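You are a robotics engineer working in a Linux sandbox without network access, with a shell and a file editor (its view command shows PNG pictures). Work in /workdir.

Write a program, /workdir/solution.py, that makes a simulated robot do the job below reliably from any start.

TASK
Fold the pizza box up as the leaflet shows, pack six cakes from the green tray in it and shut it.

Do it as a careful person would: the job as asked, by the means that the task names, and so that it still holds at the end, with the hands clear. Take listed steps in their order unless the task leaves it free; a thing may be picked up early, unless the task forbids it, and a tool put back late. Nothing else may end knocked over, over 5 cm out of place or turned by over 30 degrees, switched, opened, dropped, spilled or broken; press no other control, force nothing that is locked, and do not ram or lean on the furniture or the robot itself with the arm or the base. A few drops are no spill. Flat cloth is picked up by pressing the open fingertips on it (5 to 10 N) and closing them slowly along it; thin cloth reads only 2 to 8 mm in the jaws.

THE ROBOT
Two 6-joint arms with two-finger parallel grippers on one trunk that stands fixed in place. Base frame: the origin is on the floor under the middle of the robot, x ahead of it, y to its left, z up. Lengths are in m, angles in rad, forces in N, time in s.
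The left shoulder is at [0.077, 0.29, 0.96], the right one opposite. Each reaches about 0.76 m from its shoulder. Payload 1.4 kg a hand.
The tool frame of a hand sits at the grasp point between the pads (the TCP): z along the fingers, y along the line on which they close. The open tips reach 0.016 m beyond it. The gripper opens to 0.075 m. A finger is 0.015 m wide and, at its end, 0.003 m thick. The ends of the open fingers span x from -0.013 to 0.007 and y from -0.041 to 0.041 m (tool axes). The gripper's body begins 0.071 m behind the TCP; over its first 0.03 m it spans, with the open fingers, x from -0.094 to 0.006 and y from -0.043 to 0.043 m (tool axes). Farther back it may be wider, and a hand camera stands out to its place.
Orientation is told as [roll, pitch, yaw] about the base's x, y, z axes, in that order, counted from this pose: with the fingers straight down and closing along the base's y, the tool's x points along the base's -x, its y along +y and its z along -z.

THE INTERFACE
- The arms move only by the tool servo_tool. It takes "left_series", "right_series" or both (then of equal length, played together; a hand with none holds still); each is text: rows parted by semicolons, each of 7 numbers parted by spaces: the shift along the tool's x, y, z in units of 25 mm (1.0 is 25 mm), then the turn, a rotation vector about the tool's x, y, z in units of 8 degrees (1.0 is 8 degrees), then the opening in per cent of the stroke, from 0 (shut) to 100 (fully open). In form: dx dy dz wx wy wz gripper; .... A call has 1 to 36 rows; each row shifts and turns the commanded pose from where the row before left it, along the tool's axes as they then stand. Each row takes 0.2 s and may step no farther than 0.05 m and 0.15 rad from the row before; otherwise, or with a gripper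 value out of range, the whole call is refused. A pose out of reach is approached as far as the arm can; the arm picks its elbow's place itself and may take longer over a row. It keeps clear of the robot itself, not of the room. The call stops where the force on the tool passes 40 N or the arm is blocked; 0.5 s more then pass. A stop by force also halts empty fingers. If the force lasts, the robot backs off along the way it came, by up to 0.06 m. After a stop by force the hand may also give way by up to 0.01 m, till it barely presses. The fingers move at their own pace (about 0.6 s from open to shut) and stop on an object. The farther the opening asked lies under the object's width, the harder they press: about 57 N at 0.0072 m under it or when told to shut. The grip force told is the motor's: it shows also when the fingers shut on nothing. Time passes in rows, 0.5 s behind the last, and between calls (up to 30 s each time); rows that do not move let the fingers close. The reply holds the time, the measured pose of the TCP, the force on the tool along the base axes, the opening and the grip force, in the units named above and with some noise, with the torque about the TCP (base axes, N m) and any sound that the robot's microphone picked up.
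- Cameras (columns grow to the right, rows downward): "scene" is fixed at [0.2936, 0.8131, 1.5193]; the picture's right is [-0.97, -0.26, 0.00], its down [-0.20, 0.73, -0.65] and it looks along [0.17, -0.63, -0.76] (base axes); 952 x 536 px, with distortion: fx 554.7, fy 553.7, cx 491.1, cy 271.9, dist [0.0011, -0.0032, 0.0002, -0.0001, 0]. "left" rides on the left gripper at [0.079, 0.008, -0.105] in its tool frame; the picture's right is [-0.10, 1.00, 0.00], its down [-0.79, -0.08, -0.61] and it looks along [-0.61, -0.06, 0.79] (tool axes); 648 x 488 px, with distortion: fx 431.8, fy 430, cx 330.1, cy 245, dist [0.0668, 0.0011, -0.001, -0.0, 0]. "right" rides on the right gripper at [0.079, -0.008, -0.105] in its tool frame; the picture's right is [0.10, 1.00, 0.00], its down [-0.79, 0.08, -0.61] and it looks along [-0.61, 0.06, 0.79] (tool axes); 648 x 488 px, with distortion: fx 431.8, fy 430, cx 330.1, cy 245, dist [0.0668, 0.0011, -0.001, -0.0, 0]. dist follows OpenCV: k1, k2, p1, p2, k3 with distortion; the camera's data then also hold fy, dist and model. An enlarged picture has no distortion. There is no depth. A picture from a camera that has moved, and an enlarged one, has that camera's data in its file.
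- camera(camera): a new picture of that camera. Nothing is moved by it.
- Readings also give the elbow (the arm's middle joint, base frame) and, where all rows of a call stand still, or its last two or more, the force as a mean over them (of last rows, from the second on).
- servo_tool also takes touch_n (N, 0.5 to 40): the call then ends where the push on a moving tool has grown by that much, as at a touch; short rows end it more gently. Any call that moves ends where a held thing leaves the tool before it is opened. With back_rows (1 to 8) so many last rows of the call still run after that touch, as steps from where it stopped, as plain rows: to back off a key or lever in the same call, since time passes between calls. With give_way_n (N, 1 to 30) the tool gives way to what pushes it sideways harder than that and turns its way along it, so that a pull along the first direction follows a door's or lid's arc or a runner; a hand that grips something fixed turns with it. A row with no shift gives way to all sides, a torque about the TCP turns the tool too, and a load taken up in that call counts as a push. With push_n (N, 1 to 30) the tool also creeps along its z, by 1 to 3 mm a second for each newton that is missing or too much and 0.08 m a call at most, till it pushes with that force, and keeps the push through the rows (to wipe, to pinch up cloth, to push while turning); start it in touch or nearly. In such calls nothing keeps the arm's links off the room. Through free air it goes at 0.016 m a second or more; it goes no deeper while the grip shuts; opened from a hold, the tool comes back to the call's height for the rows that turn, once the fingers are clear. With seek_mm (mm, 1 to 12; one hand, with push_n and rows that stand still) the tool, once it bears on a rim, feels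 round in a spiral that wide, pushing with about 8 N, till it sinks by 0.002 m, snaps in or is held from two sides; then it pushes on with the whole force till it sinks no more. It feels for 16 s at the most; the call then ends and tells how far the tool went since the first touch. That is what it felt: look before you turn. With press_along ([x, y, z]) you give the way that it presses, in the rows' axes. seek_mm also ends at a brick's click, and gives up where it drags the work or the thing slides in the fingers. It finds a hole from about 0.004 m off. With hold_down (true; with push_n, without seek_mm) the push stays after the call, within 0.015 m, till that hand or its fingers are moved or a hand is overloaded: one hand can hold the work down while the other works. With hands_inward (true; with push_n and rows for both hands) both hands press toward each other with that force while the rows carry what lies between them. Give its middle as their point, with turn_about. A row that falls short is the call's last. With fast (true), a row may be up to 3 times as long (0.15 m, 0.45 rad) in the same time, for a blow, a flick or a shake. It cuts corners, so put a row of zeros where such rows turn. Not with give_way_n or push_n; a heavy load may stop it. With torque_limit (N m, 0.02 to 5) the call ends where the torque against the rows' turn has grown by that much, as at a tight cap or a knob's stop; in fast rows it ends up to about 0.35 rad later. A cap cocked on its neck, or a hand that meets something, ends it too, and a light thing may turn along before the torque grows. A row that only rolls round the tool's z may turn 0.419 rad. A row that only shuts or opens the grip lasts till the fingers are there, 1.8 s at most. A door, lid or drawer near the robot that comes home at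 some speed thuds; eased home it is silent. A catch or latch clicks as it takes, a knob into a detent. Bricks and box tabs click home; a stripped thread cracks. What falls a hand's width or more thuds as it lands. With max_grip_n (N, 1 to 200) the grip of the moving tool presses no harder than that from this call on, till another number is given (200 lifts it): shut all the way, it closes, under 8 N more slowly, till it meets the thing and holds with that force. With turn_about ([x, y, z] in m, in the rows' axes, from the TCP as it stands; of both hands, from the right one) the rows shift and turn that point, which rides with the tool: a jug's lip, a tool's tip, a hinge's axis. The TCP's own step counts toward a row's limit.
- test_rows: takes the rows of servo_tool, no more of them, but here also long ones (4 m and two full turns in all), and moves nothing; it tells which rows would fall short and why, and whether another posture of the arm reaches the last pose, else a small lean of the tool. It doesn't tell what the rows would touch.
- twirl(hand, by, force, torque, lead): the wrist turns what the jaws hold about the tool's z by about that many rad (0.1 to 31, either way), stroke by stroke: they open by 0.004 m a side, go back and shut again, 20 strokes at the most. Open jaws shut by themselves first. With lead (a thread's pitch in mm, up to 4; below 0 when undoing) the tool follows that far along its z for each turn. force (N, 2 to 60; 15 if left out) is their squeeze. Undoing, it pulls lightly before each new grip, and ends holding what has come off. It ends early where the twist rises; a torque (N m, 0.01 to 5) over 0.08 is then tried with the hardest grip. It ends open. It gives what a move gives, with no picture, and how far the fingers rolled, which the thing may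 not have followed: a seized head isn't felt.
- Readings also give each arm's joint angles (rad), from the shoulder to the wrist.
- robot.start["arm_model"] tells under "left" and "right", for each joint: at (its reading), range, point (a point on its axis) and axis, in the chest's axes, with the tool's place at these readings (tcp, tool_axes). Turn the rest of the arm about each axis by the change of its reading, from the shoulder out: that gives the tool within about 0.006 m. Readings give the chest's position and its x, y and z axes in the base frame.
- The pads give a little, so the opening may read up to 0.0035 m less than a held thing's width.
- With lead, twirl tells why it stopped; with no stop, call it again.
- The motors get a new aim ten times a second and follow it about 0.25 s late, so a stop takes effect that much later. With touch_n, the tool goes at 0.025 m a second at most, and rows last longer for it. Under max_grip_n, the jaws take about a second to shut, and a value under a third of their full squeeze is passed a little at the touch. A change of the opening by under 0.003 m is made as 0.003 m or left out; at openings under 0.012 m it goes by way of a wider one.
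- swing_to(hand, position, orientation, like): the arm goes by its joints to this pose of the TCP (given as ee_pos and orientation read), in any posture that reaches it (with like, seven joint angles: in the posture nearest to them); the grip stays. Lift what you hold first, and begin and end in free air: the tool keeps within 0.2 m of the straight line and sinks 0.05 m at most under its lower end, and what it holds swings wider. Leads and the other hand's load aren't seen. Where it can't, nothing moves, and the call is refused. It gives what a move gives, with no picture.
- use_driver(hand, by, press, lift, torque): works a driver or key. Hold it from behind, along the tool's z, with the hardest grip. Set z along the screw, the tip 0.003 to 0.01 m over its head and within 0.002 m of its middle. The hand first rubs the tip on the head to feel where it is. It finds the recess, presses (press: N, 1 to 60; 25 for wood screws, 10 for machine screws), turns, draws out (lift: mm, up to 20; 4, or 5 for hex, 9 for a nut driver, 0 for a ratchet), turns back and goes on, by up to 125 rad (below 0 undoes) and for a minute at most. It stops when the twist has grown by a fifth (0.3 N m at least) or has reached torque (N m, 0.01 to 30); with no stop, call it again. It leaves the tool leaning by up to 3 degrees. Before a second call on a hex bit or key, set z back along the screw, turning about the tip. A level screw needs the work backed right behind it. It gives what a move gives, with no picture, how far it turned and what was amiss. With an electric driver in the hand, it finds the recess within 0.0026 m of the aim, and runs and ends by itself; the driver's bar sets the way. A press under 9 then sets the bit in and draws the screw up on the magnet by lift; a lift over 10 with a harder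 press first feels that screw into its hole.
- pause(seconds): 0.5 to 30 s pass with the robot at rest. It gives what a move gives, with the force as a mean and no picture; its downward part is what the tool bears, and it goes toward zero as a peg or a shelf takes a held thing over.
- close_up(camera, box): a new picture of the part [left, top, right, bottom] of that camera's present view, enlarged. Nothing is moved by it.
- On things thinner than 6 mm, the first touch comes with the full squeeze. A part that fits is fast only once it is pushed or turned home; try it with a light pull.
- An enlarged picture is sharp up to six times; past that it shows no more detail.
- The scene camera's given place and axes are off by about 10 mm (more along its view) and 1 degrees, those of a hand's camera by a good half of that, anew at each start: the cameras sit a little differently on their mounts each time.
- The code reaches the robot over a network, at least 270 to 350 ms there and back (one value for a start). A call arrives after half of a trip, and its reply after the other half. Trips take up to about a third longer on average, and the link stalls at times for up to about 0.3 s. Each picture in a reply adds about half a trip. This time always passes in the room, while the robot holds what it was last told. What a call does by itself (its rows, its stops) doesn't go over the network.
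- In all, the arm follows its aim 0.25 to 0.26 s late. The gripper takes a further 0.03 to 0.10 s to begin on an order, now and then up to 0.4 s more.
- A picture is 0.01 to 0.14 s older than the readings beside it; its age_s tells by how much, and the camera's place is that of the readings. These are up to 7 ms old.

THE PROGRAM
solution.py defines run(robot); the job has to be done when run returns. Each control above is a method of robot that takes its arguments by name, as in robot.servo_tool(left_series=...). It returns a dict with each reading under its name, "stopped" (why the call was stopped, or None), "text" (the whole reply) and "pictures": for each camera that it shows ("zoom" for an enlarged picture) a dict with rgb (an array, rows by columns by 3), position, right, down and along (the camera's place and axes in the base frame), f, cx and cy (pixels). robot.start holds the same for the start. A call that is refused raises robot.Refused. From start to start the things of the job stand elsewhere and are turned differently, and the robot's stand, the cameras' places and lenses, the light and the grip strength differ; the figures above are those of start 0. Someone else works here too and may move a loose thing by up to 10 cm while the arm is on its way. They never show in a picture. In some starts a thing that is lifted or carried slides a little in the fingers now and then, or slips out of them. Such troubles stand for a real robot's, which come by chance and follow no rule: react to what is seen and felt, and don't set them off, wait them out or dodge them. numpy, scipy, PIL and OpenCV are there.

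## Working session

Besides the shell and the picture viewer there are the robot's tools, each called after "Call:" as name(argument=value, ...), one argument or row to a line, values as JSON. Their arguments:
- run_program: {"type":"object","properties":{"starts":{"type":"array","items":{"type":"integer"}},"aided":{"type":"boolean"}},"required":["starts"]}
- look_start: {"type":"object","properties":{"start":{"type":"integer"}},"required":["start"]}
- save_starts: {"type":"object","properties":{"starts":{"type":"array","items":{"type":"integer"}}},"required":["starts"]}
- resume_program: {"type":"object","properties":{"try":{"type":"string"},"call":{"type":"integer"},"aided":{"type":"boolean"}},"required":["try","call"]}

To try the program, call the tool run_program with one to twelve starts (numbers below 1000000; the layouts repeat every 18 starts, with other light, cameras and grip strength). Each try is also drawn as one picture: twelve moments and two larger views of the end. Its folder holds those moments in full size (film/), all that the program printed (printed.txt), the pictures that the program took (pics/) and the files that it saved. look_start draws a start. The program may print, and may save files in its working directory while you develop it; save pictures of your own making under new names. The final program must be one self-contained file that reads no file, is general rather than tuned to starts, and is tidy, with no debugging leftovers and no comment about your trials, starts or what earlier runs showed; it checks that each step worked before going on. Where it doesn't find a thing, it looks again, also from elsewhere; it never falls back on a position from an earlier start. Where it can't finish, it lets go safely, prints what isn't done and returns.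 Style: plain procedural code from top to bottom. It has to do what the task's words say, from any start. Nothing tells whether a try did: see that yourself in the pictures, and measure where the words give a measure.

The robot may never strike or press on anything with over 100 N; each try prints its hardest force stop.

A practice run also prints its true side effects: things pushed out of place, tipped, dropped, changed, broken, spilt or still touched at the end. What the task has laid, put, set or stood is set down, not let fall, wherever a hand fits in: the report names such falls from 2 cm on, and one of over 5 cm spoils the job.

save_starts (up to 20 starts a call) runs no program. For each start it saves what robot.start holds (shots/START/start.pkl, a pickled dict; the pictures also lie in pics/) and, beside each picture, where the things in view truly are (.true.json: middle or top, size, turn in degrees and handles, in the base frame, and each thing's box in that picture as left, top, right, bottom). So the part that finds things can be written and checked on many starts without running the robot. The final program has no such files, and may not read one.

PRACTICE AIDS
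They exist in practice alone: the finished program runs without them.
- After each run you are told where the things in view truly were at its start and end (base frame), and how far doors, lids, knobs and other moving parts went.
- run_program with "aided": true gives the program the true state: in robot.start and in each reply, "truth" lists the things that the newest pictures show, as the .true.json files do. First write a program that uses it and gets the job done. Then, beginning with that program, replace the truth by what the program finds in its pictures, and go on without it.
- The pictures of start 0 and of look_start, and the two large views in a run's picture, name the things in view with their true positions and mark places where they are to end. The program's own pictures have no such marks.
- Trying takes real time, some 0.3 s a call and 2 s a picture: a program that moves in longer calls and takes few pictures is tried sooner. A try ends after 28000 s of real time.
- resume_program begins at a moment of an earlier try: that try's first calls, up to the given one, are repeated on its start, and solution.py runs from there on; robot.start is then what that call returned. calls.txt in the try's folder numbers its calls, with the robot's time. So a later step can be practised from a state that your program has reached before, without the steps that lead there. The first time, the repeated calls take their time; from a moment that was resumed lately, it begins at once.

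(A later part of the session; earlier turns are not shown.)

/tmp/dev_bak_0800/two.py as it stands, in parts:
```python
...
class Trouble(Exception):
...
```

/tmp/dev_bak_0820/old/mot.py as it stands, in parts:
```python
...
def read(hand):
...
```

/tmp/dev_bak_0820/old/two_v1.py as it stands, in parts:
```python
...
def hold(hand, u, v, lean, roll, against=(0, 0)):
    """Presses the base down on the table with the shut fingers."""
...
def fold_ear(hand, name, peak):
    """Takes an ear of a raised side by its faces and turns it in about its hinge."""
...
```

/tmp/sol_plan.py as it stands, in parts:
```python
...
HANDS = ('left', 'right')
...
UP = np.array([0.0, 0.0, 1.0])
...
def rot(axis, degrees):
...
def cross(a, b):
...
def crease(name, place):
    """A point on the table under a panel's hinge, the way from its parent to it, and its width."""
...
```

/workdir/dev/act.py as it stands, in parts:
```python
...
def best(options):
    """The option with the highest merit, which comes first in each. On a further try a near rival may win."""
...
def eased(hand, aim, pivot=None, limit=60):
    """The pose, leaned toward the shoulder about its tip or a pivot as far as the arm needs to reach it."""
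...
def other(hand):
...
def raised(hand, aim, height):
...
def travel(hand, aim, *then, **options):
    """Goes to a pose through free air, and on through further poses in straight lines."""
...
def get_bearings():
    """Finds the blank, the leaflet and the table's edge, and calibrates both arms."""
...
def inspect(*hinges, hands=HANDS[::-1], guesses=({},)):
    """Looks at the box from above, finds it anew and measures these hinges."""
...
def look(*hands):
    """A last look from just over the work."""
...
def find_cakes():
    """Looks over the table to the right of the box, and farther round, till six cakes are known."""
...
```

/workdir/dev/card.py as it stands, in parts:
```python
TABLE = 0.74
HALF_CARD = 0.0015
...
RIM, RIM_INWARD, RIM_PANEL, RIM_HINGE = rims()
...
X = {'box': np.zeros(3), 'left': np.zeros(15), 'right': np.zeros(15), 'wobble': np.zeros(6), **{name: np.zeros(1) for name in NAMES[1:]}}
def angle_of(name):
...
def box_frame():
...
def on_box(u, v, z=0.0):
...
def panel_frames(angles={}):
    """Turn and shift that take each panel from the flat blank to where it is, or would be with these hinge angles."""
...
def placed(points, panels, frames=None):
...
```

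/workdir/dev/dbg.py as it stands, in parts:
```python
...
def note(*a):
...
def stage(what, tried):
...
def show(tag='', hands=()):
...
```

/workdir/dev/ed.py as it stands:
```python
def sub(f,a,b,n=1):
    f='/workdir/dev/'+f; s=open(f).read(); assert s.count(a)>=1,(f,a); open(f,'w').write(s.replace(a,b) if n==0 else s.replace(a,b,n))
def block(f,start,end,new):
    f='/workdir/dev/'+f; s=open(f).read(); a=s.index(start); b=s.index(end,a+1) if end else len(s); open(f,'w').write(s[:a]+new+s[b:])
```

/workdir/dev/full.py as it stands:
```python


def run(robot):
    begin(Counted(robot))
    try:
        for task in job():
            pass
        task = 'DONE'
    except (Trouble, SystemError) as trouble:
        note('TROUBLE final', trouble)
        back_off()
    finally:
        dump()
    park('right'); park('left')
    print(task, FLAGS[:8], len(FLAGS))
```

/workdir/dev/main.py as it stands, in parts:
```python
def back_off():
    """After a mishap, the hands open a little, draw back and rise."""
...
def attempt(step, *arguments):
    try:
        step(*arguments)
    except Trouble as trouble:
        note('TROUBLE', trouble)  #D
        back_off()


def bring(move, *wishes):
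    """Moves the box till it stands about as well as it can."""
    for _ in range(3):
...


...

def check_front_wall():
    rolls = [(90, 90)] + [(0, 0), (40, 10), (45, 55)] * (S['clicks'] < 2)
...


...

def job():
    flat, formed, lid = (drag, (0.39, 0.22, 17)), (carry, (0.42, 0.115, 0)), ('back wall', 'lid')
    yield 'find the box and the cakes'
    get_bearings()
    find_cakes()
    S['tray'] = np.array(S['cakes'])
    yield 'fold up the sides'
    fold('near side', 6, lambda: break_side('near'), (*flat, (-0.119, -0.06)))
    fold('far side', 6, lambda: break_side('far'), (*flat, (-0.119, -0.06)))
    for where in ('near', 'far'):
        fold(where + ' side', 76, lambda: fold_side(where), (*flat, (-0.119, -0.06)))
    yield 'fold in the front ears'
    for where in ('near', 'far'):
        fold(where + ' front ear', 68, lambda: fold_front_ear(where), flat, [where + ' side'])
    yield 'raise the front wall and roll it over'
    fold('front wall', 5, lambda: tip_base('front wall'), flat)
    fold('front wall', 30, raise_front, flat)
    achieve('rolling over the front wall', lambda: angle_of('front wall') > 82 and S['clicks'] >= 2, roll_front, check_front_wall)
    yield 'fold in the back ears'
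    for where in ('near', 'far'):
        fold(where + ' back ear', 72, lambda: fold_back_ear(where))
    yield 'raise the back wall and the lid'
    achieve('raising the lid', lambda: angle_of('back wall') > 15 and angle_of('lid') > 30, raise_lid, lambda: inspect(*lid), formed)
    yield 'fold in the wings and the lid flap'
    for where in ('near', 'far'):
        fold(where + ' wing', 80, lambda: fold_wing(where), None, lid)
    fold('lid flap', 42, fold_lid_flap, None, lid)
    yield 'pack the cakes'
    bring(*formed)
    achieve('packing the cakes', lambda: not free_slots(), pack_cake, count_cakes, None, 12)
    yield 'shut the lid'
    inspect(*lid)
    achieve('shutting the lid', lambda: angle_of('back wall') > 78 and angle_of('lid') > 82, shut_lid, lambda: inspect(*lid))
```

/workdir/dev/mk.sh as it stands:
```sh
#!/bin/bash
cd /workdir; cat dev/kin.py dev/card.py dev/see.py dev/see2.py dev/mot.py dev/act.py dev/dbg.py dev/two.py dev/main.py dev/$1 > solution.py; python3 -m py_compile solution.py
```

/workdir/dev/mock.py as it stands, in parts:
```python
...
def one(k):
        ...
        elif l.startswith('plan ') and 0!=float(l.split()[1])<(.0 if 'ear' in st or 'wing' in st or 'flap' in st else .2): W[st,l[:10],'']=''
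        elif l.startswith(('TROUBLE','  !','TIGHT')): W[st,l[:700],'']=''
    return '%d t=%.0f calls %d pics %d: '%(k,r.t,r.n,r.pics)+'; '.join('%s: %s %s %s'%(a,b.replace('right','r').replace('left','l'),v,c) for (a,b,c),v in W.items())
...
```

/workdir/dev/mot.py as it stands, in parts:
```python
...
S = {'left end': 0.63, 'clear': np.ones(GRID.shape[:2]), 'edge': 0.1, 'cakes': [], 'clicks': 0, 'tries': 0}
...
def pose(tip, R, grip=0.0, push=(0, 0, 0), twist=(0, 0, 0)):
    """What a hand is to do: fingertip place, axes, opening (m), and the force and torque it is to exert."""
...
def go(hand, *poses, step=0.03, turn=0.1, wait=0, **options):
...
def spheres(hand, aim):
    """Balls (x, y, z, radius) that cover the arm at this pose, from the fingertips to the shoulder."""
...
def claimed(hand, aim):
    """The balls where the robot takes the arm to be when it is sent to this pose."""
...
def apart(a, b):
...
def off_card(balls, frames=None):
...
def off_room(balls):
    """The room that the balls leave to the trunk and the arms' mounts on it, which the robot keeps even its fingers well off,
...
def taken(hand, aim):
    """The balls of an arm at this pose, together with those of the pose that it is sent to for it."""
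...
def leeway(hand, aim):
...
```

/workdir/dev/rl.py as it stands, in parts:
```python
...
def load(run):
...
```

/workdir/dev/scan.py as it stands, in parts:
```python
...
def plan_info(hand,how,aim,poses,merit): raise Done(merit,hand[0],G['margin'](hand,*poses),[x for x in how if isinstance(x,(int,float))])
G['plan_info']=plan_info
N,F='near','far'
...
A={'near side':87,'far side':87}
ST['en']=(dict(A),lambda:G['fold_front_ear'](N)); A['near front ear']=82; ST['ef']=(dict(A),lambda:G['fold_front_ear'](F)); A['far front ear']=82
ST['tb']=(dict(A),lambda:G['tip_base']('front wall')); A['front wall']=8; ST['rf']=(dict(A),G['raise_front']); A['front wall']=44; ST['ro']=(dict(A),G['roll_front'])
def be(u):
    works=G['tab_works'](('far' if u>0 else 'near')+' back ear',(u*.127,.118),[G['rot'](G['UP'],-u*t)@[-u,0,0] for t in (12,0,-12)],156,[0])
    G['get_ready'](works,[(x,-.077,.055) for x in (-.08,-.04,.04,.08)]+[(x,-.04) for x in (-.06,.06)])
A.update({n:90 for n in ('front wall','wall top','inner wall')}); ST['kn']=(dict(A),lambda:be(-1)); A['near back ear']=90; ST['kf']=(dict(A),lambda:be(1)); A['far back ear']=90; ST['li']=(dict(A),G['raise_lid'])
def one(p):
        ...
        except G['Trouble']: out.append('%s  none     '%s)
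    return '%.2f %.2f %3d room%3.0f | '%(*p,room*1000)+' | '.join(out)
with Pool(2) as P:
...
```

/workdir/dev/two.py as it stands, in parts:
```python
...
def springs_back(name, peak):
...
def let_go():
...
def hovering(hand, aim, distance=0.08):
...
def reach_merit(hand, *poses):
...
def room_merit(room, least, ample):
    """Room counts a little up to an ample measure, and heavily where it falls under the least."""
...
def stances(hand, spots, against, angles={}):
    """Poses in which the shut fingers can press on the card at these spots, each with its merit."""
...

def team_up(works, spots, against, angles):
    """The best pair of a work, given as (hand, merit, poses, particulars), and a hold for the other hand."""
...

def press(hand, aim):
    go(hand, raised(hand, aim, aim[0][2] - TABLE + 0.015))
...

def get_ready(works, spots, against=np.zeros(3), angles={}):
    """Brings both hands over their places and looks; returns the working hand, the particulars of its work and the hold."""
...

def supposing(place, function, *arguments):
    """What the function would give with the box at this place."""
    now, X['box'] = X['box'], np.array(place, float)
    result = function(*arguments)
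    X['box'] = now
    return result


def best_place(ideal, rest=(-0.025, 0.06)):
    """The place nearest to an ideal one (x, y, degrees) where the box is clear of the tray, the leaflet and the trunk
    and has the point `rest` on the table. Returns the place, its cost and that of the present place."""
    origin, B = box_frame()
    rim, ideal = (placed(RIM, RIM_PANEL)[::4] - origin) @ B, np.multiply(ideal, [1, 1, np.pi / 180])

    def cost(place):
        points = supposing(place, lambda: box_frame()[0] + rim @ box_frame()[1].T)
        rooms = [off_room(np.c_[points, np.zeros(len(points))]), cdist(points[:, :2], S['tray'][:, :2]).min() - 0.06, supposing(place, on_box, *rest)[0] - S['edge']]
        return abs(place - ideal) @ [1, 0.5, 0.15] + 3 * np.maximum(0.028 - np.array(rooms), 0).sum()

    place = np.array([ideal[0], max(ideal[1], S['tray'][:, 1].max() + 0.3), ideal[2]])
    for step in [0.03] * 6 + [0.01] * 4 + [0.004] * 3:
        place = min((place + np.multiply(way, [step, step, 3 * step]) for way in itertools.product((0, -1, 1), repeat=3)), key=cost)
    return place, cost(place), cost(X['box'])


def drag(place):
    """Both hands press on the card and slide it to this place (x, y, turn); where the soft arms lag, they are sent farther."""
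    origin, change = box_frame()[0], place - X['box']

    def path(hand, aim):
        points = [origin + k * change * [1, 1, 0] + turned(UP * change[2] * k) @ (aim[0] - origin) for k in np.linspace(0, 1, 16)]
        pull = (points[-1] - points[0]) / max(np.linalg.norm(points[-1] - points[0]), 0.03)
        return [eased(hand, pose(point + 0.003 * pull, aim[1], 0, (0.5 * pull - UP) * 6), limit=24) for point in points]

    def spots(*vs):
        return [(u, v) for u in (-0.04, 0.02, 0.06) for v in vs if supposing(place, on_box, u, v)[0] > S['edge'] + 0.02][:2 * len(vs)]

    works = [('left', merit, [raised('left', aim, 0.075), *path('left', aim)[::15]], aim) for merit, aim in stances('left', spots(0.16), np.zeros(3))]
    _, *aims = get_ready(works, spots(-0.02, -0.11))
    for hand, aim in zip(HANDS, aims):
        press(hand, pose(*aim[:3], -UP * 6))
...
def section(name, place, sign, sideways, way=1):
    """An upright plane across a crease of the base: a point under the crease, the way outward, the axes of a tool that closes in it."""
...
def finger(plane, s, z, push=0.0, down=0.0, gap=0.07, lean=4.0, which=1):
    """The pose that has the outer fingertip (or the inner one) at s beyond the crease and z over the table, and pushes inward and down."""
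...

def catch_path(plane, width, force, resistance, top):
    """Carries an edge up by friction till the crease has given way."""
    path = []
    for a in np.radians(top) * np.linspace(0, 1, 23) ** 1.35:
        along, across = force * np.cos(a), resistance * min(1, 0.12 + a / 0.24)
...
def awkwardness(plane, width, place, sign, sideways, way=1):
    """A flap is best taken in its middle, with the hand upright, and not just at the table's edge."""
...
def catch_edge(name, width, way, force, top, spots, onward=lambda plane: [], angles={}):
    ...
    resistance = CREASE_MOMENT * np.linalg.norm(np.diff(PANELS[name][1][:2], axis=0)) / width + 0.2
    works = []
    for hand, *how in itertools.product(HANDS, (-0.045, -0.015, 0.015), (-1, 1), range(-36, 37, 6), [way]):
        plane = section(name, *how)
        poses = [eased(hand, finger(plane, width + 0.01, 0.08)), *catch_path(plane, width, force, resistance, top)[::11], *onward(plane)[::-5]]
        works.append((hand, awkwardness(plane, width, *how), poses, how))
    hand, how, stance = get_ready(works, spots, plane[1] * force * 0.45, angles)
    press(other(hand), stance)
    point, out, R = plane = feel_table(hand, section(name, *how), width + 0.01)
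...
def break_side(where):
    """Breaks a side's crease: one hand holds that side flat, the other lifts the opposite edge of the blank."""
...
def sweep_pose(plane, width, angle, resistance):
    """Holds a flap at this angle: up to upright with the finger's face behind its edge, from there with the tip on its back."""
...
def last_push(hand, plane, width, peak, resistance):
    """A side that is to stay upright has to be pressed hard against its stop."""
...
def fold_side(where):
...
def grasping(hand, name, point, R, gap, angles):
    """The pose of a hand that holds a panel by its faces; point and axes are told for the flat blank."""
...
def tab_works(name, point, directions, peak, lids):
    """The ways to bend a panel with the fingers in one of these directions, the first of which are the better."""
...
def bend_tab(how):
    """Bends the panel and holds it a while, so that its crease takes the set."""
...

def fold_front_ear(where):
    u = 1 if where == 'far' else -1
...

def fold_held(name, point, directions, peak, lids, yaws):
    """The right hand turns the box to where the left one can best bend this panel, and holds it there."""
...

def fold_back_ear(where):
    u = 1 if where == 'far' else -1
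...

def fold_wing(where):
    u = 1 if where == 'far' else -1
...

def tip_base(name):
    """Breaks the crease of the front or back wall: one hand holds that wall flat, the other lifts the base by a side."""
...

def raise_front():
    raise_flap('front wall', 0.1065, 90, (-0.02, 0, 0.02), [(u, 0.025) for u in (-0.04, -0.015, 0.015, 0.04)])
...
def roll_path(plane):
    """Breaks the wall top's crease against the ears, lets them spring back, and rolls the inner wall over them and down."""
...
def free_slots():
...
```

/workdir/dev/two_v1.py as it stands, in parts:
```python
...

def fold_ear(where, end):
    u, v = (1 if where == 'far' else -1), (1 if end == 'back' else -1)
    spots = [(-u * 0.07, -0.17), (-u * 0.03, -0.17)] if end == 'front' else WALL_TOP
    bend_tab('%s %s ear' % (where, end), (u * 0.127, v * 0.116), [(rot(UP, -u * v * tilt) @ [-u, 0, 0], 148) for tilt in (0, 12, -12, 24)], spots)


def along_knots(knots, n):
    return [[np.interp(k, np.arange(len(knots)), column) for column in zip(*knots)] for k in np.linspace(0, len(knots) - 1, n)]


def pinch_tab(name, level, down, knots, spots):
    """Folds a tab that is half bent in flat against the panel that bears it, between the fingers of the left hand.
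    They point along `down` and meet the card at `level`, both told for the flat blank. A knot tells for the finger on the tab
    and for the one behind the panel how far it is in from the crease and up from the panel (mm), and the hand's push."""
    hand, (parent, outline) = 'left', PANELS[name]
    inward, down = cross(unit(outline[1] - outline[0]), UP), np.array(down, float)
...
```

```bash
cd /workdir && cp -r dev /tmp/dev_bak_0850 && cat > /tmp/e.py <<'EOF'
exec(open('/workdir/dev/ed.py').read())
block('two.py','def team_up(','def press(','''def team_up(works, spots, against=np.zeros(3), angles={}):
    """The best pair of a work, given as (hand, merit, poses, particulars), and a hold for the other hand."""
    pairs, frames = [], panel_frames()
    for hand in {work[0] for work in works}:
        holder = other(hand)
        holds = [(merit, aim, claimed(holder, raised(holder, aim, 0.075)), taken(holder, aim)) for merit, aim in stances(holder, spots, against, angles)]
        rated = [(merit + reach_merit(hand, *poses) + 3 * min(off_card(spheres(hand, poses[1])[8:], frames), 0.012), poses, how)
                 for worker, merit, poses, how in works if worker == hand and holds]
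        for merit, poses, how in sorted(rated, key=lambda work: -work[0])[:14]:
            waiting, busy = claimed(hand, poses[0]), np.vstack([taken(hand, p) for p in poses])
            merit += room_merit(min(leeway(hand, p) for p in poses), 0.008, 0.022)
            for worth, aim, over, down in holds:
                spin = max(abs(cross(p[0] - aim[0], p[3])[2]) for p in poses)
                room = room_merit(min(apart(over, waiting), apart(down, busy)), 0.028, 0.048)
                pairs.append((merit + worth + room - 0.2 * max(spin - 0.25, 0), hand, how, aim, poses))
    return best(pairs or [(-9, None, None, None, None)])


''')
block('two.py','def get_ready(','def drag(','''def supposing(place, function, *arguments):
    """What the function would give with the box at this place."""
    now, X['box'] = X['box'], np.array(place, float)
    result = function(*arguments)
    X['box'] = now
    return result


def box_room(rest=(-0.025, 0.06)):
    """The room that the box leaves to the leaflet and the trunk and to the tray, and how far its point `rest` is in from the table's edge."""
    points = placed(RIM[::4], RIM_PANEL[::4])
    return np.array([off_room(np.c_[points, np.zeros(len(points))]), cdist(points[:, :2], S['tray'][:, :2]).min() - 0.06, on_box(*rest)[0] - S['edge']])


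def around(place, steps):
    return [place + np.multiply(way, steps) for way in itertools.product((0, -1, 1), repeat=3)]


def best_place(ideal, *rest):
    """The place nearest to an ideal one (x, y, degrees) that has room for the box; its cost, and that of the present place."""
    def cost(place):
        return abs(place - ideal) @ [1, 0.5, 0.15] + 3 * np.maximum(0.028 - supposing(place, box_room, *rest), 0).sum()

    ideal = np.multiply(ideal, [1, 1, np.pi / 180])
    place = np.array([ideal[0], max(ideal[1], S['tray'][:, 1].max() + 0.3), ideal[2]])
    for step in [0.03] * 6 + [0.01] * 4 + [0.004] * 3:
        place = min(around(place, [step, step, 3 * step]), key=cost)
    return place, cost(place), cost(X['box'])


def better_place(plan, merit):
    """A place nearby where the arms have more room for a plan that has this merit here, or None."""
    place = None
    for _ in range(3):
        if merit > 0.25:
            break
        rooms = [(supposing(p, box_room).min(), p) for p in around(X['box'] if place is None else place, [0.017, 0.03, 0.12])[1:]]
        options = [(supposing(p, plan)[0] + 4 * min(room - 0.02, 0) - 0.1 * abs(p - X['box']) @ [1, 1, 0.2], p) for room, p in rooms if room > 0.008]
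        if not options or best(options)[0] < merit + 0.05:
            break
        merit, place = best(options)
    return place


def get_ready(plan, movable=True):
    """Moves the box if the plan is cramped where it stands, brings both hands over their places and looks.
    Returns the working hand, the particulars of its work and the hold."""
    merit, hand, how, stance, poses = plan()
    for _ in range(2 * movable):
        if (place := better_place(plan, merit)) is None:
            break
        note('SHIFT %.2f' % merit, np.round(X['box'] * [1000, 1000, 57.3]), np.round(place * [1000, 1000, 57.3]))  #D
        shift(place)
        merit, hand, how, stance, poses = plan()
    if hand is None:
        raise Trouble('no arm reaches there')
    plan_info(hand, how, stance, poses, merit)  #D
    travel(hand, poses[0])
    travel(other(hand), raised(other(hand), stance, max(0.075, stance[0][2] - TABLE + 0.03)))
    look(*HANDS)
    return hand, how, stance


def shift(place):
    (carry if angle_of('inner wall') > 60 else drag)(place)
    inspect()


''')
sub('two.py','''    _, *aims = get_ready(works, spots(-0.02, -0.11))''','''    _, *aims = get_ready(lambda: team_up(works, spots(-0.02, -0.11)), False)''')
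sub('two.py','''    works = []
    for hand, *how in itertools.product(HANDS, (-0.045, -0.015, 0.015), (-1, 1), range(-36, 37, 6), [way]):
        plane = section(name, *how)
        poses = [eased(hand, finger(plane, width + 0.01, 0.08)), *catch_path(plane, width, force, resistance, top)[::11], *onward(plane)[::-5]]
        works.append((hand, awkwardness(plane, width, *how), poses, how))
    hand, how, stance = get_ready(works, spots, plane[1] * force * 0.45, angles)
''','''
    def plan():
        works = []
        for hand, *how in itertools.product(HANDS, (-0.045, -0.015, 0.015), (-1, 1), range(-36, 37, 6), [way]):
            plane = section(name, *how)
            poses = [eased(hand, finger(plane, width + 0.01, 0.08)), *catch_path(plane, width, force, resistance, top, 3), *onward(plane)[::-5]]
            works.append((hand, awkwardness(plane, width, *how), poses, how))
        return team_up(works, spots, plane[1] * force * 0.45, angles)

    hand, how, stance = get_ready(plan)
''')
sub('two.py','def catch_path(plane, width, force, resistance, top):','def catch_path(plane, width, force, resistance, top, n=23):')
sub('two.py','np.linspace(0, 1, 23) ** 1.35','np.linspace(0, 1, n) ** 1.35')
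sub('two.py','''    works = []
    for hand, *how in itertools.product(HANDS, places, (-1, 1), range(-42, 43, 6)):
        plane = section(name, *how)
        poses = [eased(hand, finger(plane, width + 0.01, 0.08)), finger(plane, 0.02, width + 0.035, gap=0.04), *(sweep_pose(plane, width, a, resistance) for a in (10, 50, 90)), last_push(hand, plane, width, peak, resistance)]
        works.append((hand, awkwardness(plane, width, *how), poses, how))
    hand, how, stance = get_ready(works, spots, plane[1] * resistance * 0.7)
''','''
    def plan():
        works = []
        for hand, *how in itertools.product(HANDS, places, (-1, 1), range(-42, 43, 6)):
            plane = section(name, *how)
            poses = [eased(hand, finger(plane, width + 0.01, 0.08)), finger(plane, 0.02, width + 0.035, gap=0.04),
                     *(sweep_pose(plane, width, a, resistance) for a in (10, 50, 90)), last_push(hand, plane, width, peak, resistance)]
            works.append((hand, awkwardness(plane, width, *how), poses, how))
        return team_up(works, spots, plane[1] * resistance * 0.7)

    hand, how, stance = get_ready(plan)
''')
block('two.py','def fold_front_ear(','def fold_held(','''def fold_ear(where, end):
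    """The left hand bends an ear in while the right one presses on the box: on the flat front wall, or on top of the finished one."""
    u = 1 if where == 'far' else -1
    if end == 'front':
        v, tilts, peak, spots = -0.116, (0, 12, -12, 24), 140, [(-u * 0.07, -0.17), (-u * 0.03, -0.17)]
    else:
        v, tilts, peak, spots = 0.118, (-12, 0, 12), 156, [(x, -0.077, 0.055) for x in (-0.08, -0.04, 0.04, 0.08)] + [(-0.06, -0.04), (0.06, -0.04)]
    directions = [rot(UP, u * tilt) @ [-u, 0, 0] for tilt in tilts]
    _, how, stance = get_ready(lambda: team_up(tab_works(f'{where} {end} ear', (u * 0.127, v), directions, peak, [0]), spots))
    press('right', stance)
    bend_tab(how)
    let_go()


''')
block('two.py','def fold_back_ear(','def fold_wing(','')
block('two.py','FLOOR =','def tip_base(','')
block('two.py','def tip_base(','def raise_front(','''def tipping(hand, where, place, sign, tilt):
    """A hand takes a side by its faces and lifts the base about the front wall's crease."""
    u = 1 if where == 'far' else -1
    R = rot(UP, tilt) @ np.array([(0, -sign * u, 0), (0, 0, sign), (-u, 0, 0)]).T
    tip, R = grasping(hand, where + ' side', np.array([u * 0.132, place, HALF_CARD]), R, 0, {})[:2]
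    point, out, _ = section('front wall', 0, 1, 0)
    turns = [(rot(cross(UP, out), a), min(1, a / 14)) for a in np.linspace(0, 40, 13)]
    return [pose(tip, R, 0.035)] + [eased(hand, pose(point + T @ (tip - point), T @ R, 0, T @ UP * 2.8 * k), limit=10) for T, k in turns]


def break_front():
    """Breaks the front wall's crease: one hand holds that wall flat, the other lifts the base."""
    def plan():
        works = []
        for hand, *how in itertools.product(HANDS, ('near', 'far'), (0.025, 0.055), (-1, 1), (-30, -15, 0, 15, 30)):
            poses = tipping(hand, *how)
            works.append((hand, -0.0005 * abs(how[3]), [hovering(hand, poses[0], 0.06), *poses[::5], poses[-1]], how))
        return team_up(works, [(0, -0.099)])

    hand, how, stance = get_ready(plan)
    press(other(hand), stance)
    poses = tipping(hand, *how)
    go(hand, hovering(hand, poses[0], 0.04), poses[0], step=0.02, wait=1)
    go(hand, poses[1], wait=3)
    show('grip', [hand])  #D
    go(hand, *poses[1:], wait=2)
    show('tipped', [hand])  #D
    springs_back('front wall', 27)
    go(hand, *poses[-2:0:-1])
    go(hand, poses[0], wait=2)
    let_go()


''')
sub('two.py','''    works = []
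    for hand, *how in itertools.product(HANDS, (-0.03, 0, 0.03), (-1, 1), range(-48, 49, 6)):
        path = roll_path(section('front wall', *how))
        works.append((hand, -0.001 * abs(how[2]) - 0.1 * abs(how[0]), [raised(hand, path[0], 0.12)] + path[::9] + path[-1:], how))
    hand, how, stance = get_ready(works, [(u, v) for u in (-0.05, 0, 0.05) for v in (0.02, 0.04)], box_frame()[1][:, 1] * -2)
''','''    def plan():
        works = []
        for hand, *how in itertools.product(HANDS, (-0.03, 0, 0.03), (-1, 1), range(-48, 49, 6)):
            path = roll_path(section('front wall', *how))
            works.append((hand, -0.001 * abs(how[2]) - 0.1 * abs(how[0]), [raised(hand, path[0], 0.12)] + path[::9] + path[-1:], how))
        return team_up(works, [(u, v) for u in (-0.05, 0, 0.05) for v in (0.02, 0.04)], box_frame()[1][:, 1] * -2)

    hand, how, stance = get_ready(plan)
''')
block('main.py','def bring(','def check_front_wall(','''def bring(*wishes):
    """Moves the box till it stands about as well as it can."""
    for _ in range(3):
        place, cost, present = best_place(*wishes)
        if present < cost + 0.022:
            return
        stage('bring %s %.3f -> %.3f' % (np.round(place * [1000, 1000, 57.3]), present, cost), 0)  #D
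        if not attempt(shift, place):
            inspect()


def achieve(what, done, step, verify, tries=4):
    """Does a step and looks at the result, till it is done."""
    for S['tries'] in range(tries):
        if done():
            return
        stage(what, S['tries'])  #D
        attempt(step)
        verify()
    if not done():
        raise Trouble(what)


def fold(name, least, step, bearers=()):
    achieve('folding the ' + name, lambda: angle_of(name) >= least, step, lambda: inspect(*bearers, name))


''')
sub('main.py','''        step(*arguments)
    except Trouble as trouble:
        note('TROUBLE', trouble)  #D
        back_off()
''','''        step(*arguments)
    except Trouble as trouble:
        note('TROUBLE', trouble)  #D
        back_off()
        return False
    return True
''')
block('main.py','def job(',None,'''def job():
    flat, formed, lid = (0.39, 0.22, 17), (0.42, 0.115, 0), ('back wall', 'lid')
    yield 'find the box and the cakes'
    get_bearings()
    find_cakes()
    S['tray'] = np.array(S['cakes'])
    yield 'fold up the sides'
    bring(flat, (-0.119, -0.06))
    for where in ('near', 'far'):
        fold(where + ' side', 6, lambda: break_side(where))
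    for where in ('near', 'far'):
        fold(where + ' side', 76, lambda: fold_side(where))
    yield 'fold in the front ears'
    bring(flat)
    for where in ('near', 'far'):
        fold(where + ' front ear', 68, lambda: fold_ear(where, 'front'), [where + ' side'])
    yield 'raise the front wall and roll it over'
    fold('front wall', 5, break_front)
    fold('front wall', 30, raise_front)
    achieve('rolling over the front wall', lambda: angle_of('front wall') > 82 and S['clicks'] >= 2, roll_front, check_front_wall)
    yield 'fold in the back ears'
    for where in ('near', 'far'):
        fold(where + ' back ear', 72, lambda: fold_ear(where, 'back'))
    yield 'raise the back wall and the lid'
    bring(formed)
    achieve('raising the lid', lambda: angle_of('back wall') > 15 and angle_of('lid') > 30, raise_lid, lambda: inspect(*lid))
    yield 'fold in the wings and the lid flap'
    for where in ('near', 'far'):
        fold(where + ' wing', 80, lambda: fold_wing(where), lid)
    fold('lid flap', 42, fold_lid_flap, lid)
    yield 'pack the cakes'
    bring(formed)
    achieve('packing the cakes', lambda: not free_slots(), pack_cake, count_cakes, 12)
    yield 'shut the lid'
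    inspect(*lid)
    achieve('shutting the lid', lambda: angle_of('back wall') > 78 and angle_of('lid') > 82, shut_lid, lambda: inspect(*lid))
''')
sub('mock.py',"elif l.startswith(('TROUBLE','  !','TIGHT'))","elif l.startswith(('TROUBLE','  !','TIGHT','SHIFT'))")
EOF
python3 /tmp/e.py && sh dev/mk.sh full.py && time OMP_NUM_THREADS=1 python3 dev/mock.py '17,14'
```

```text
17 t=1524 calls 495 pics 85: near side: SHIFT -0.02 [360. 220.  11.] [343. 190.   4.]  ; near side: TIGHT route r -7  ; near side: ROOM l -2 travel; far side: SHIFT -0.23 [343. 190.   4.] [360. 220.  11.]  ; far side: ROOM l -2 travel; far side: ROOM r -11 feel_table; far side: ROOM r -5 catch_edge; far side: ROOM r -3 break_side; far side: ROOM r -3 let_go; near side: ROOM r -7 feel_table; near side: ROOM r 0 raise_flap; far side: SHIFT -0.15 [360. 220.  11.] [343. 190.   4.]  ; far front ear: SHIFT -0.32 [390. 220.  14.] [373. 190.   7.]  ; far front ear: ROOM l 7 bend_tab; rolling over the front: CLOSE 19 travel; rolling over the front: NEAR 18 travel; rolling over the front: CLOSE 8 press; rolling over the front: NEAR 10 press; rolling over the front: CLOSE 8 seat_tabs; rolling over the front: NEAR 10 seat_tabs; rolling over the front: CLOSE 3 let_go; rolling over the front: NEAR 9 let_go; near back ear: ROOM l 8 bend_tab; far back ear: SHIFT -0.04 [373. 190.   7.] [356. 220.   7.]  ; far back ear: ROOM l 6 bend_tab; lid flap: CARD l -4 travel; lid flap: REACH l -8 bend_tab; shutting the lid: REACH l -31 travel
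14 t=1433 calls 459 pics 79: near side: ROOM l -3 feel_table; near side: ROOM l 5 break_side; near side: ROOM l 5 let_go; near side: ROOM l 0 travel; far side: SHIFT 0.10 [360. 220.   6.] [377. 220.  -1.]  ; far side: ROOM l 1 travel; far side: ROOM l -4 feel_table; far side: ROOM l 4 catch_edge; far side: ROOM l -3 break_side; far side: ROOM l -3 let_go; near side: ROOM l 5 raise_flap; far side: SHIFT 0.12 [377. 220.  -1.] [360. 190.  -8.]  ; far front ear: SHIFT -0.32 [390. 220.  10.] [356. 220.  -4.]  ; rolling over the front: LOW r 19 roll_front; rolling over the front: LOW r 18 seat_tabs; rolling over the front: LOW r 18 lift; rolling over the front: CLOSE 26 travel; rolling over the front: LOW r 18 travel; rolling over the front: LOW r 18 press; rolling over the front: CLOSE 26 press; rolling over the front: CLOSE 28 seat_tabs; rolling over the front: CLOSE 17 let_go; rolling over the front: LOW r 18 let_go; rolling over the front: NEAR 19 let_go; lid flap: CARD l -10 travel
real	3m33.537s
user	6m51.806s
sys	0m0.898s
```

```bash
cd /workdir && ls shots/17/pics | head; grep -v '^  !' /tmp/mock/17.txt | head -70; python3 -c "
import json,glob
for k in (17,14,13,2,7,12,11,0):
    for f in glob.glob(f'shots/{k}/pics/*scene*.true.json'):
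        j=json.load(open(f)); j=j if isinstance(j,list) else j['things']
        print(k,[(t['name'],t.get('centre'),t.get('size'),t.get('yaw')) for t in j if 'pizza' not in t['name'] and t['name']!='cake'])
"
```

```text
000_left.json
000_left.png
000_left.true.json
000_right.json
000_right.png
000_right.true.json
000_scene.json
000_scene.png
000_scene.true.json
=== bring [360. 220.  11.] 0.228 -> 0.094 try 0 t=70 call 34 real 5 cpu 5
plan 0.65 left [0.0] room54/56 m0.31 | hold [ 20 -20] lean15 m0.30 apart92 card19 F-16
=== folding the near side try 0 t=111 call 49 real 8 cpu 8
SHIFT -0.02 [360. 220.  11.] [343. 190.   4.]
plan 0.69 left [0.0] room79/79 m0.50 | hold [ -40 -110] lean0 m0.37 apart79 card21 F-18
plan 0.39 left [-0.045, -1.0, 0.0, -1.0] room22/23 m0.28 | hold [-119  -60] lean31 m1.20 apart62 card22 F-16
broken r254
TIGHT route right -7
=== folding the far side try 0 t=201 call 81 real 24 cpu 24
SHIFT -0.23 [343. 190.   4.] [360. 220.  11.]
plan 0.69 left [0.0] room77/48 m0.39 | hold [ -40 -110] lean0 m0.41 apart124 card21 F-18
plan 0.21 right [-0.045, -1.0, -36.0, -1.0] room2/26 m0.69 | hold [119 -10] lean31 m1.04 apart48 card22 F-17
broken r254
=== folding the near side try 0 t=286 call 113 real 69 cpu 69
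plan 0.26 right [-0.045, -1.0, -42.0] room4/40 m0.92 | hold [ 55 -10] lean33 m0.97 apart50 card18 F-18
=== folding the far side try 0 t=340 call 133 real 73 cpu 73
SHIFT -0.15 [360. 220.  11.] [343. 190.   4.]
plan 0.69 left [0.0] room79/79 m0.50 | hold [ -40 -110] lean0 m0.37 apart79 card21 F-18
plan 0.34 right [-0.045, 1.0, 42.0] room28/58 m0.07 | hold [-55 -10] lean21 m0.47 apart50 card14 F-18
=== bring [390. 220.  14.] 0.119 -> 0.009 try 0 t=432 call 168 real 99 cpu 99
plan 0.69 left [0.0] room69/66 m0.76 | hold [-40 -20] lean15 m0.26 apart97 card22 F-18
=== folding the near front ear try 0 t=467 call 183 real 101 cpu 101
plan 0.41 left ['near front ear', 0.0, 140.0, 0.0] room46/44 m0.51 | hold [  30 -170] lean40 m0.37 apart52 card13 F-15
=== folding the far front ear try 0 t=529 call 204 real 102 cpu 102
SHIFT -0.32 [390. 220.  14.] [373. 190.   7.]
plan 0.68 left [0.0] room102/107 m0.48 | hold [ -40 -110] lean21 m0.31 apart146 card17 F-18
plan 0.31 left ['far front ear', 12.0, 140.0, 0.0] room7/27 m0.06 | hold [ -70 -170] lean28 m0.88 apart66 card17 F-16
=== folding the front wall try 0 t=631 call 240 real 123 cpu 123
plan 0.39 left ['near', 0.055, 1.0, -15.0] room15/101 m0.28 | hold [  0 -99] lean40 m0.60 apart47 card13 F-16
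=== folding the front wall try 0 t=670 call 256 real 125 cpu 125
plan 0.41 right [-0.02, 1.0, 18.0] room62/39 m0.25 | hold [-40  25] lean21 m0.66 apart70 card15 F-18
=== rolling over the front wall try 0 t=709 call 271 real 128 cpu 128
plan 0.39 right [0.0, 1.0, 30.0] room43/41 m0.28 | hold [50 40] lean33 m0.97 apart54 card18 F-18
plan 0.00 right [] room53/28 m0.57 | hold [ 70 -77] lean33 m0.83 apart13 card19 F-18
=== folding the near back ear try 0 t=774 call 303 real 134 cpu 134
plan 0.38 left ['near back ear', 12.0, 156.0, 0.0] room9/107 m0.25 | hold [-40 -77] lean33 m0.26 apart84 card15 F-18
=== folding the far back ear try 0 t=832 call 323 real 136 cpu 136
SHIFT -0.04 [373. 190.   7.] [356. 220.   7.]
plan 0.32 left ['far back ear', -12.0, 156.0, 0.0] room6/35 m0.21 | hold [-80 -77] lean21 m0.65 apart47 card20 F-18
=== bring [390. 115.  13.] 0.140 -> 0.065 try 0 t=926 call 357 real 170 cpu 170
=== raising the lid try 0 t=960 call 371 real 171 cpu 170
plan 0.34 left [0.015, -1.0, -12.0, 1.0] room38/54 m0.21 | hold [-40   5] lean31 m0.30 apart66 card8 F-12
=== folding the near wing try 0 t=1034 call 396 real 173 cpu 173
plan 0.25 left [0.0, 157.0, 38.0, 20.0] room34/108 m0.40 | hold [-60 -78] lean0 m0.29 apart88 card-5 F-8
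=== folding the far wing try 0 t=1109 call 422 real 179 cpu 179
plan 0.24 left [0.0, 157.0, 53.0, -8.0] room75/113 m0.23 | hold [-60 -78] lean0 m0.23 apart80 card-5 F-8
=== folding the lid flap try 0 t=1177 call 447 real 185 cpu 185
plan 0.07 left [0.0, 118.0, 15.0, 20.0] room100/33 m-0.01 | hold [-60 -78] lean30 m1.21 apart64 card-4 F-8
=== bring [416. 115.   9.] 0.050 -> 0.028 try 0 t=1247 call 473 real 191 cpu 191
=== packing the cakes try 0 t=1274 call 486 real 192 cpu 191
cake 0.6 right [ 454. -133.] 36 0 -15
=== packing the cakes try 1 t=1300 call 498 real 194 cpu 193
cake 0.602 right [ 377. -151.] 24 0 0
=== packing the cakes try 2 t=1321 call 509 real 196 cpu 195
cake 0.611 right [ 472. -210.] 18 0 0
=== packing the cakes try 3 t=1343 call 520 real 197 cpu 197
cake 0.599 right [ 395. -227.] 30 0 30
=== packing the cakes try 4 t=1365 call 531 real 198 cpu 198
cake 0.602 right [ 318. -245.] 24 30 15
=== packing the cakes try 5 t=1388 call 542 real 199 cpu 199
cake 0.603 right [ 300. -168.] 24 30 -75
=== shutting the lid try 0 t=1424 call 558 real 200 cpu 200
DONE [] 0
17 [('green tray', [0.386, -0.189, 0.747], [0.18, 0.26, 0.014], 103.0)]
14 [('green tray', [0.427, -0.163, 0.747], [0.18, 0.26, 0.014], 89.0)]
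13 [('green tray', [0.35, -0.252, 0.747], [0.18, 0.26, 0.014], 158.0)]
2 [('green tray', [0.351, -0.259, 0.747], [0.18, 0.26, 0.014], -146.0)]
7 [('green tray', [0.43, -0.146, 0.747], [0.18, 0.26, 0.014], -135.0)]
12 []
11 [('green tray', [0.378, -0.109, 0.747], [0.18, 0.26, 0.014], -70.0)]
0 []
```

View /workdir/shots/17/pics/000_scene.png

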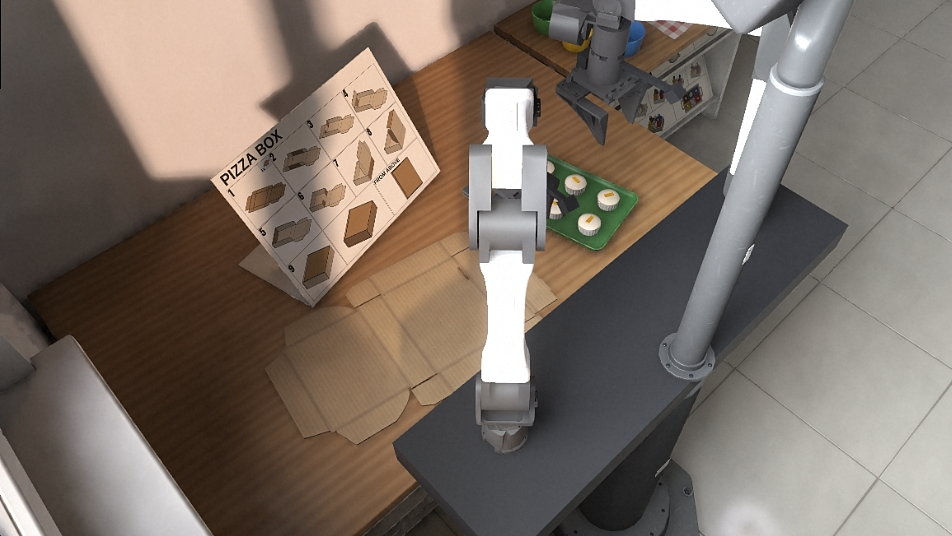

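```bash
cd /workdir && python3 - <<'EOF'
exec(open('/workdir/dev/ed.py').read())
sub('scan.py',"G['plan_info']=plan_info","G['plan_info']=plan_info; G['better_place']=lambda *a:None")
sub('scan.py',"G['fold_front_ear'](N)","G['fold_ear'](N,'front')")
sub('scan.py',"G['fold_front_ear'](F)","G['fold_ear'](F,'front')")
sub('scan.py',"lambda:G['tip_base']('front wall')","G['break_front']")
block('scan.py','def be(u):','A.update(',"def be(u): G['fold_ear'](F if u>0 else N,'back')\n")
sub('scan.py',"room%3.0f | '%(*p,room*1000)","room%s | '%(*p,np.round(G['box_room']()*1000))")
EOF
OMP_NUM_THREADS=1 python3 dev/scan.py 17 '.35,.36,.37,.38' '.16,.19,.22' '4,8,12,16' bf,sn 0.0
```

```text
0.35 0.16   4 room[ 26.  52. 131.] | bf -0.15 l  0 | sn -0.19 r-30
0.35 0.16   8 room[ 11.  54. 127.] | bf -0.09 r-36 | sn -0.08 r-36
0.35 0.16  12 room[  0.  58. 123.] | bf  0.02 r-36 | sn  0.07 r-42
0.35 0.16  16 room[  0.  55. 119.] | bf  0.15 r-36 | sn  0.22 r-42
0.35 0.19   4 room[ 20.  81. 131.] | bf -0.19 l  6 | sn -0.15 r-42
0.35 0.19   8 room[ 11.  83. 127.] | bf -0.10 r-36 | sn -0.06 r-42
0.35 0.19  12 room[  0.  87. 123.] | bf  0.01 l  0 | sn  0.07 r-42
0.35 0.19  16 room[  0.  85. 119.] | bf  0.14 r-36 | sn  0.22 r-42
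0.35 0.22   4 room[ 17. 110. 131.] | bf -0.19 l  0 | sn -0.15 r-42
0.35 0.22   8 room[ 14. 113. 127.] | bf -0.10 l  0 | sn -0.06 r-42
0.35 0.22  12 room[  0. 117. 123.] | bf  0.00 r-36 | sn  0.07 r-42
0.35 0.22  16 room[  0. 114. 119.] | bf  0.14 r-36 | sn  0.22 r-42
0.36 0.16   4 room[ 16.  50. 141.] | bf  0.07 l  0 | sn  0.04 r-36
0.36 0.16   8 room[ 21.  52. 137.] | bf  0.12 l  6 | sn  0.16 r-42
0.36 0.16  12 room[  6.  56. 133.] | bf  0.23 r-36 | sn  0.29 r-42
0.36 0.16  16 room[  0.  53. 129.] | bf  0.35 r-36 | sn  0.35 r-36
0.36 0.19   4 room[ 10.  79. 141.] | bf  0.03 l  6 | sn  0.05 r-42
0.36 0.19   8 room[ 17.  82. 137.] | bf  0.12 l  6 | sn  0.16 r-42
0.36 0.19  12 room[  6.  86. 133.] | bf  0.23 r-36 | sn  0.29 r-42
0.36 0.19  16 room[  0.  83. 129.] | bf  0.34 r-36 | sn  0.35 r-42
0.36 0.22   4 room[  8. 108. 141.] | bf  0.03 l  0 | sn  0.05 r-42
0.36 0.22   8 room[ 11. 112. 137.] | bf  0.11 l  0 | sn  0.16 r-42
0.36 0.22  12 room[ 10. 115. 133.] | bf  0.23 r-36 | sn  0.29 r-42
0.36 0.22  16 room[  0. 113. 129.] | bf  0.34 r-36 | sn  0.35 r-42
0.37 0.16   4 room[  7.  47. 151.] | bf  0.26 l 12 | sn  0.25 l 12
0.37 0.16   8 room[ 12.  51. 147.] | bf  0.33 r-36 | sn  0.31 r-30
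0.37 0.16  12 room[ 16.  54. 143.] | bf  0.34 r-30 | sn  0.36 r-30
0.37 0.16  16 room[  1.  52. 139.] | bf  0.36 r-30 | sn  0.36 r-24
0.37 0.19   8 room[  7.  81. 147.] | bf  0.33 r-36 | sn  0.34 r-36
0.37 0.19  12 room[ 12.  84. 143.] | bf  0.34 r-36 | sn  0.36 r-36
0.37 0.19  16 room[  1.  82. 139.] | bf  0.35 r-36 | sn  0.37 r-30
0.37 0.22  12 room[  5. 114. 143.] | bf  0.34 r-36 | sn  0.36 r-42
0.38 0.16  12 room[  9.  53. 153.] | bf  0.36 r-30 | sn  0.38 r-30
0.38 0.16  16 room[  9.  50. 149.] | bf  0.36 r-30 | sn  0.39 r-24
```

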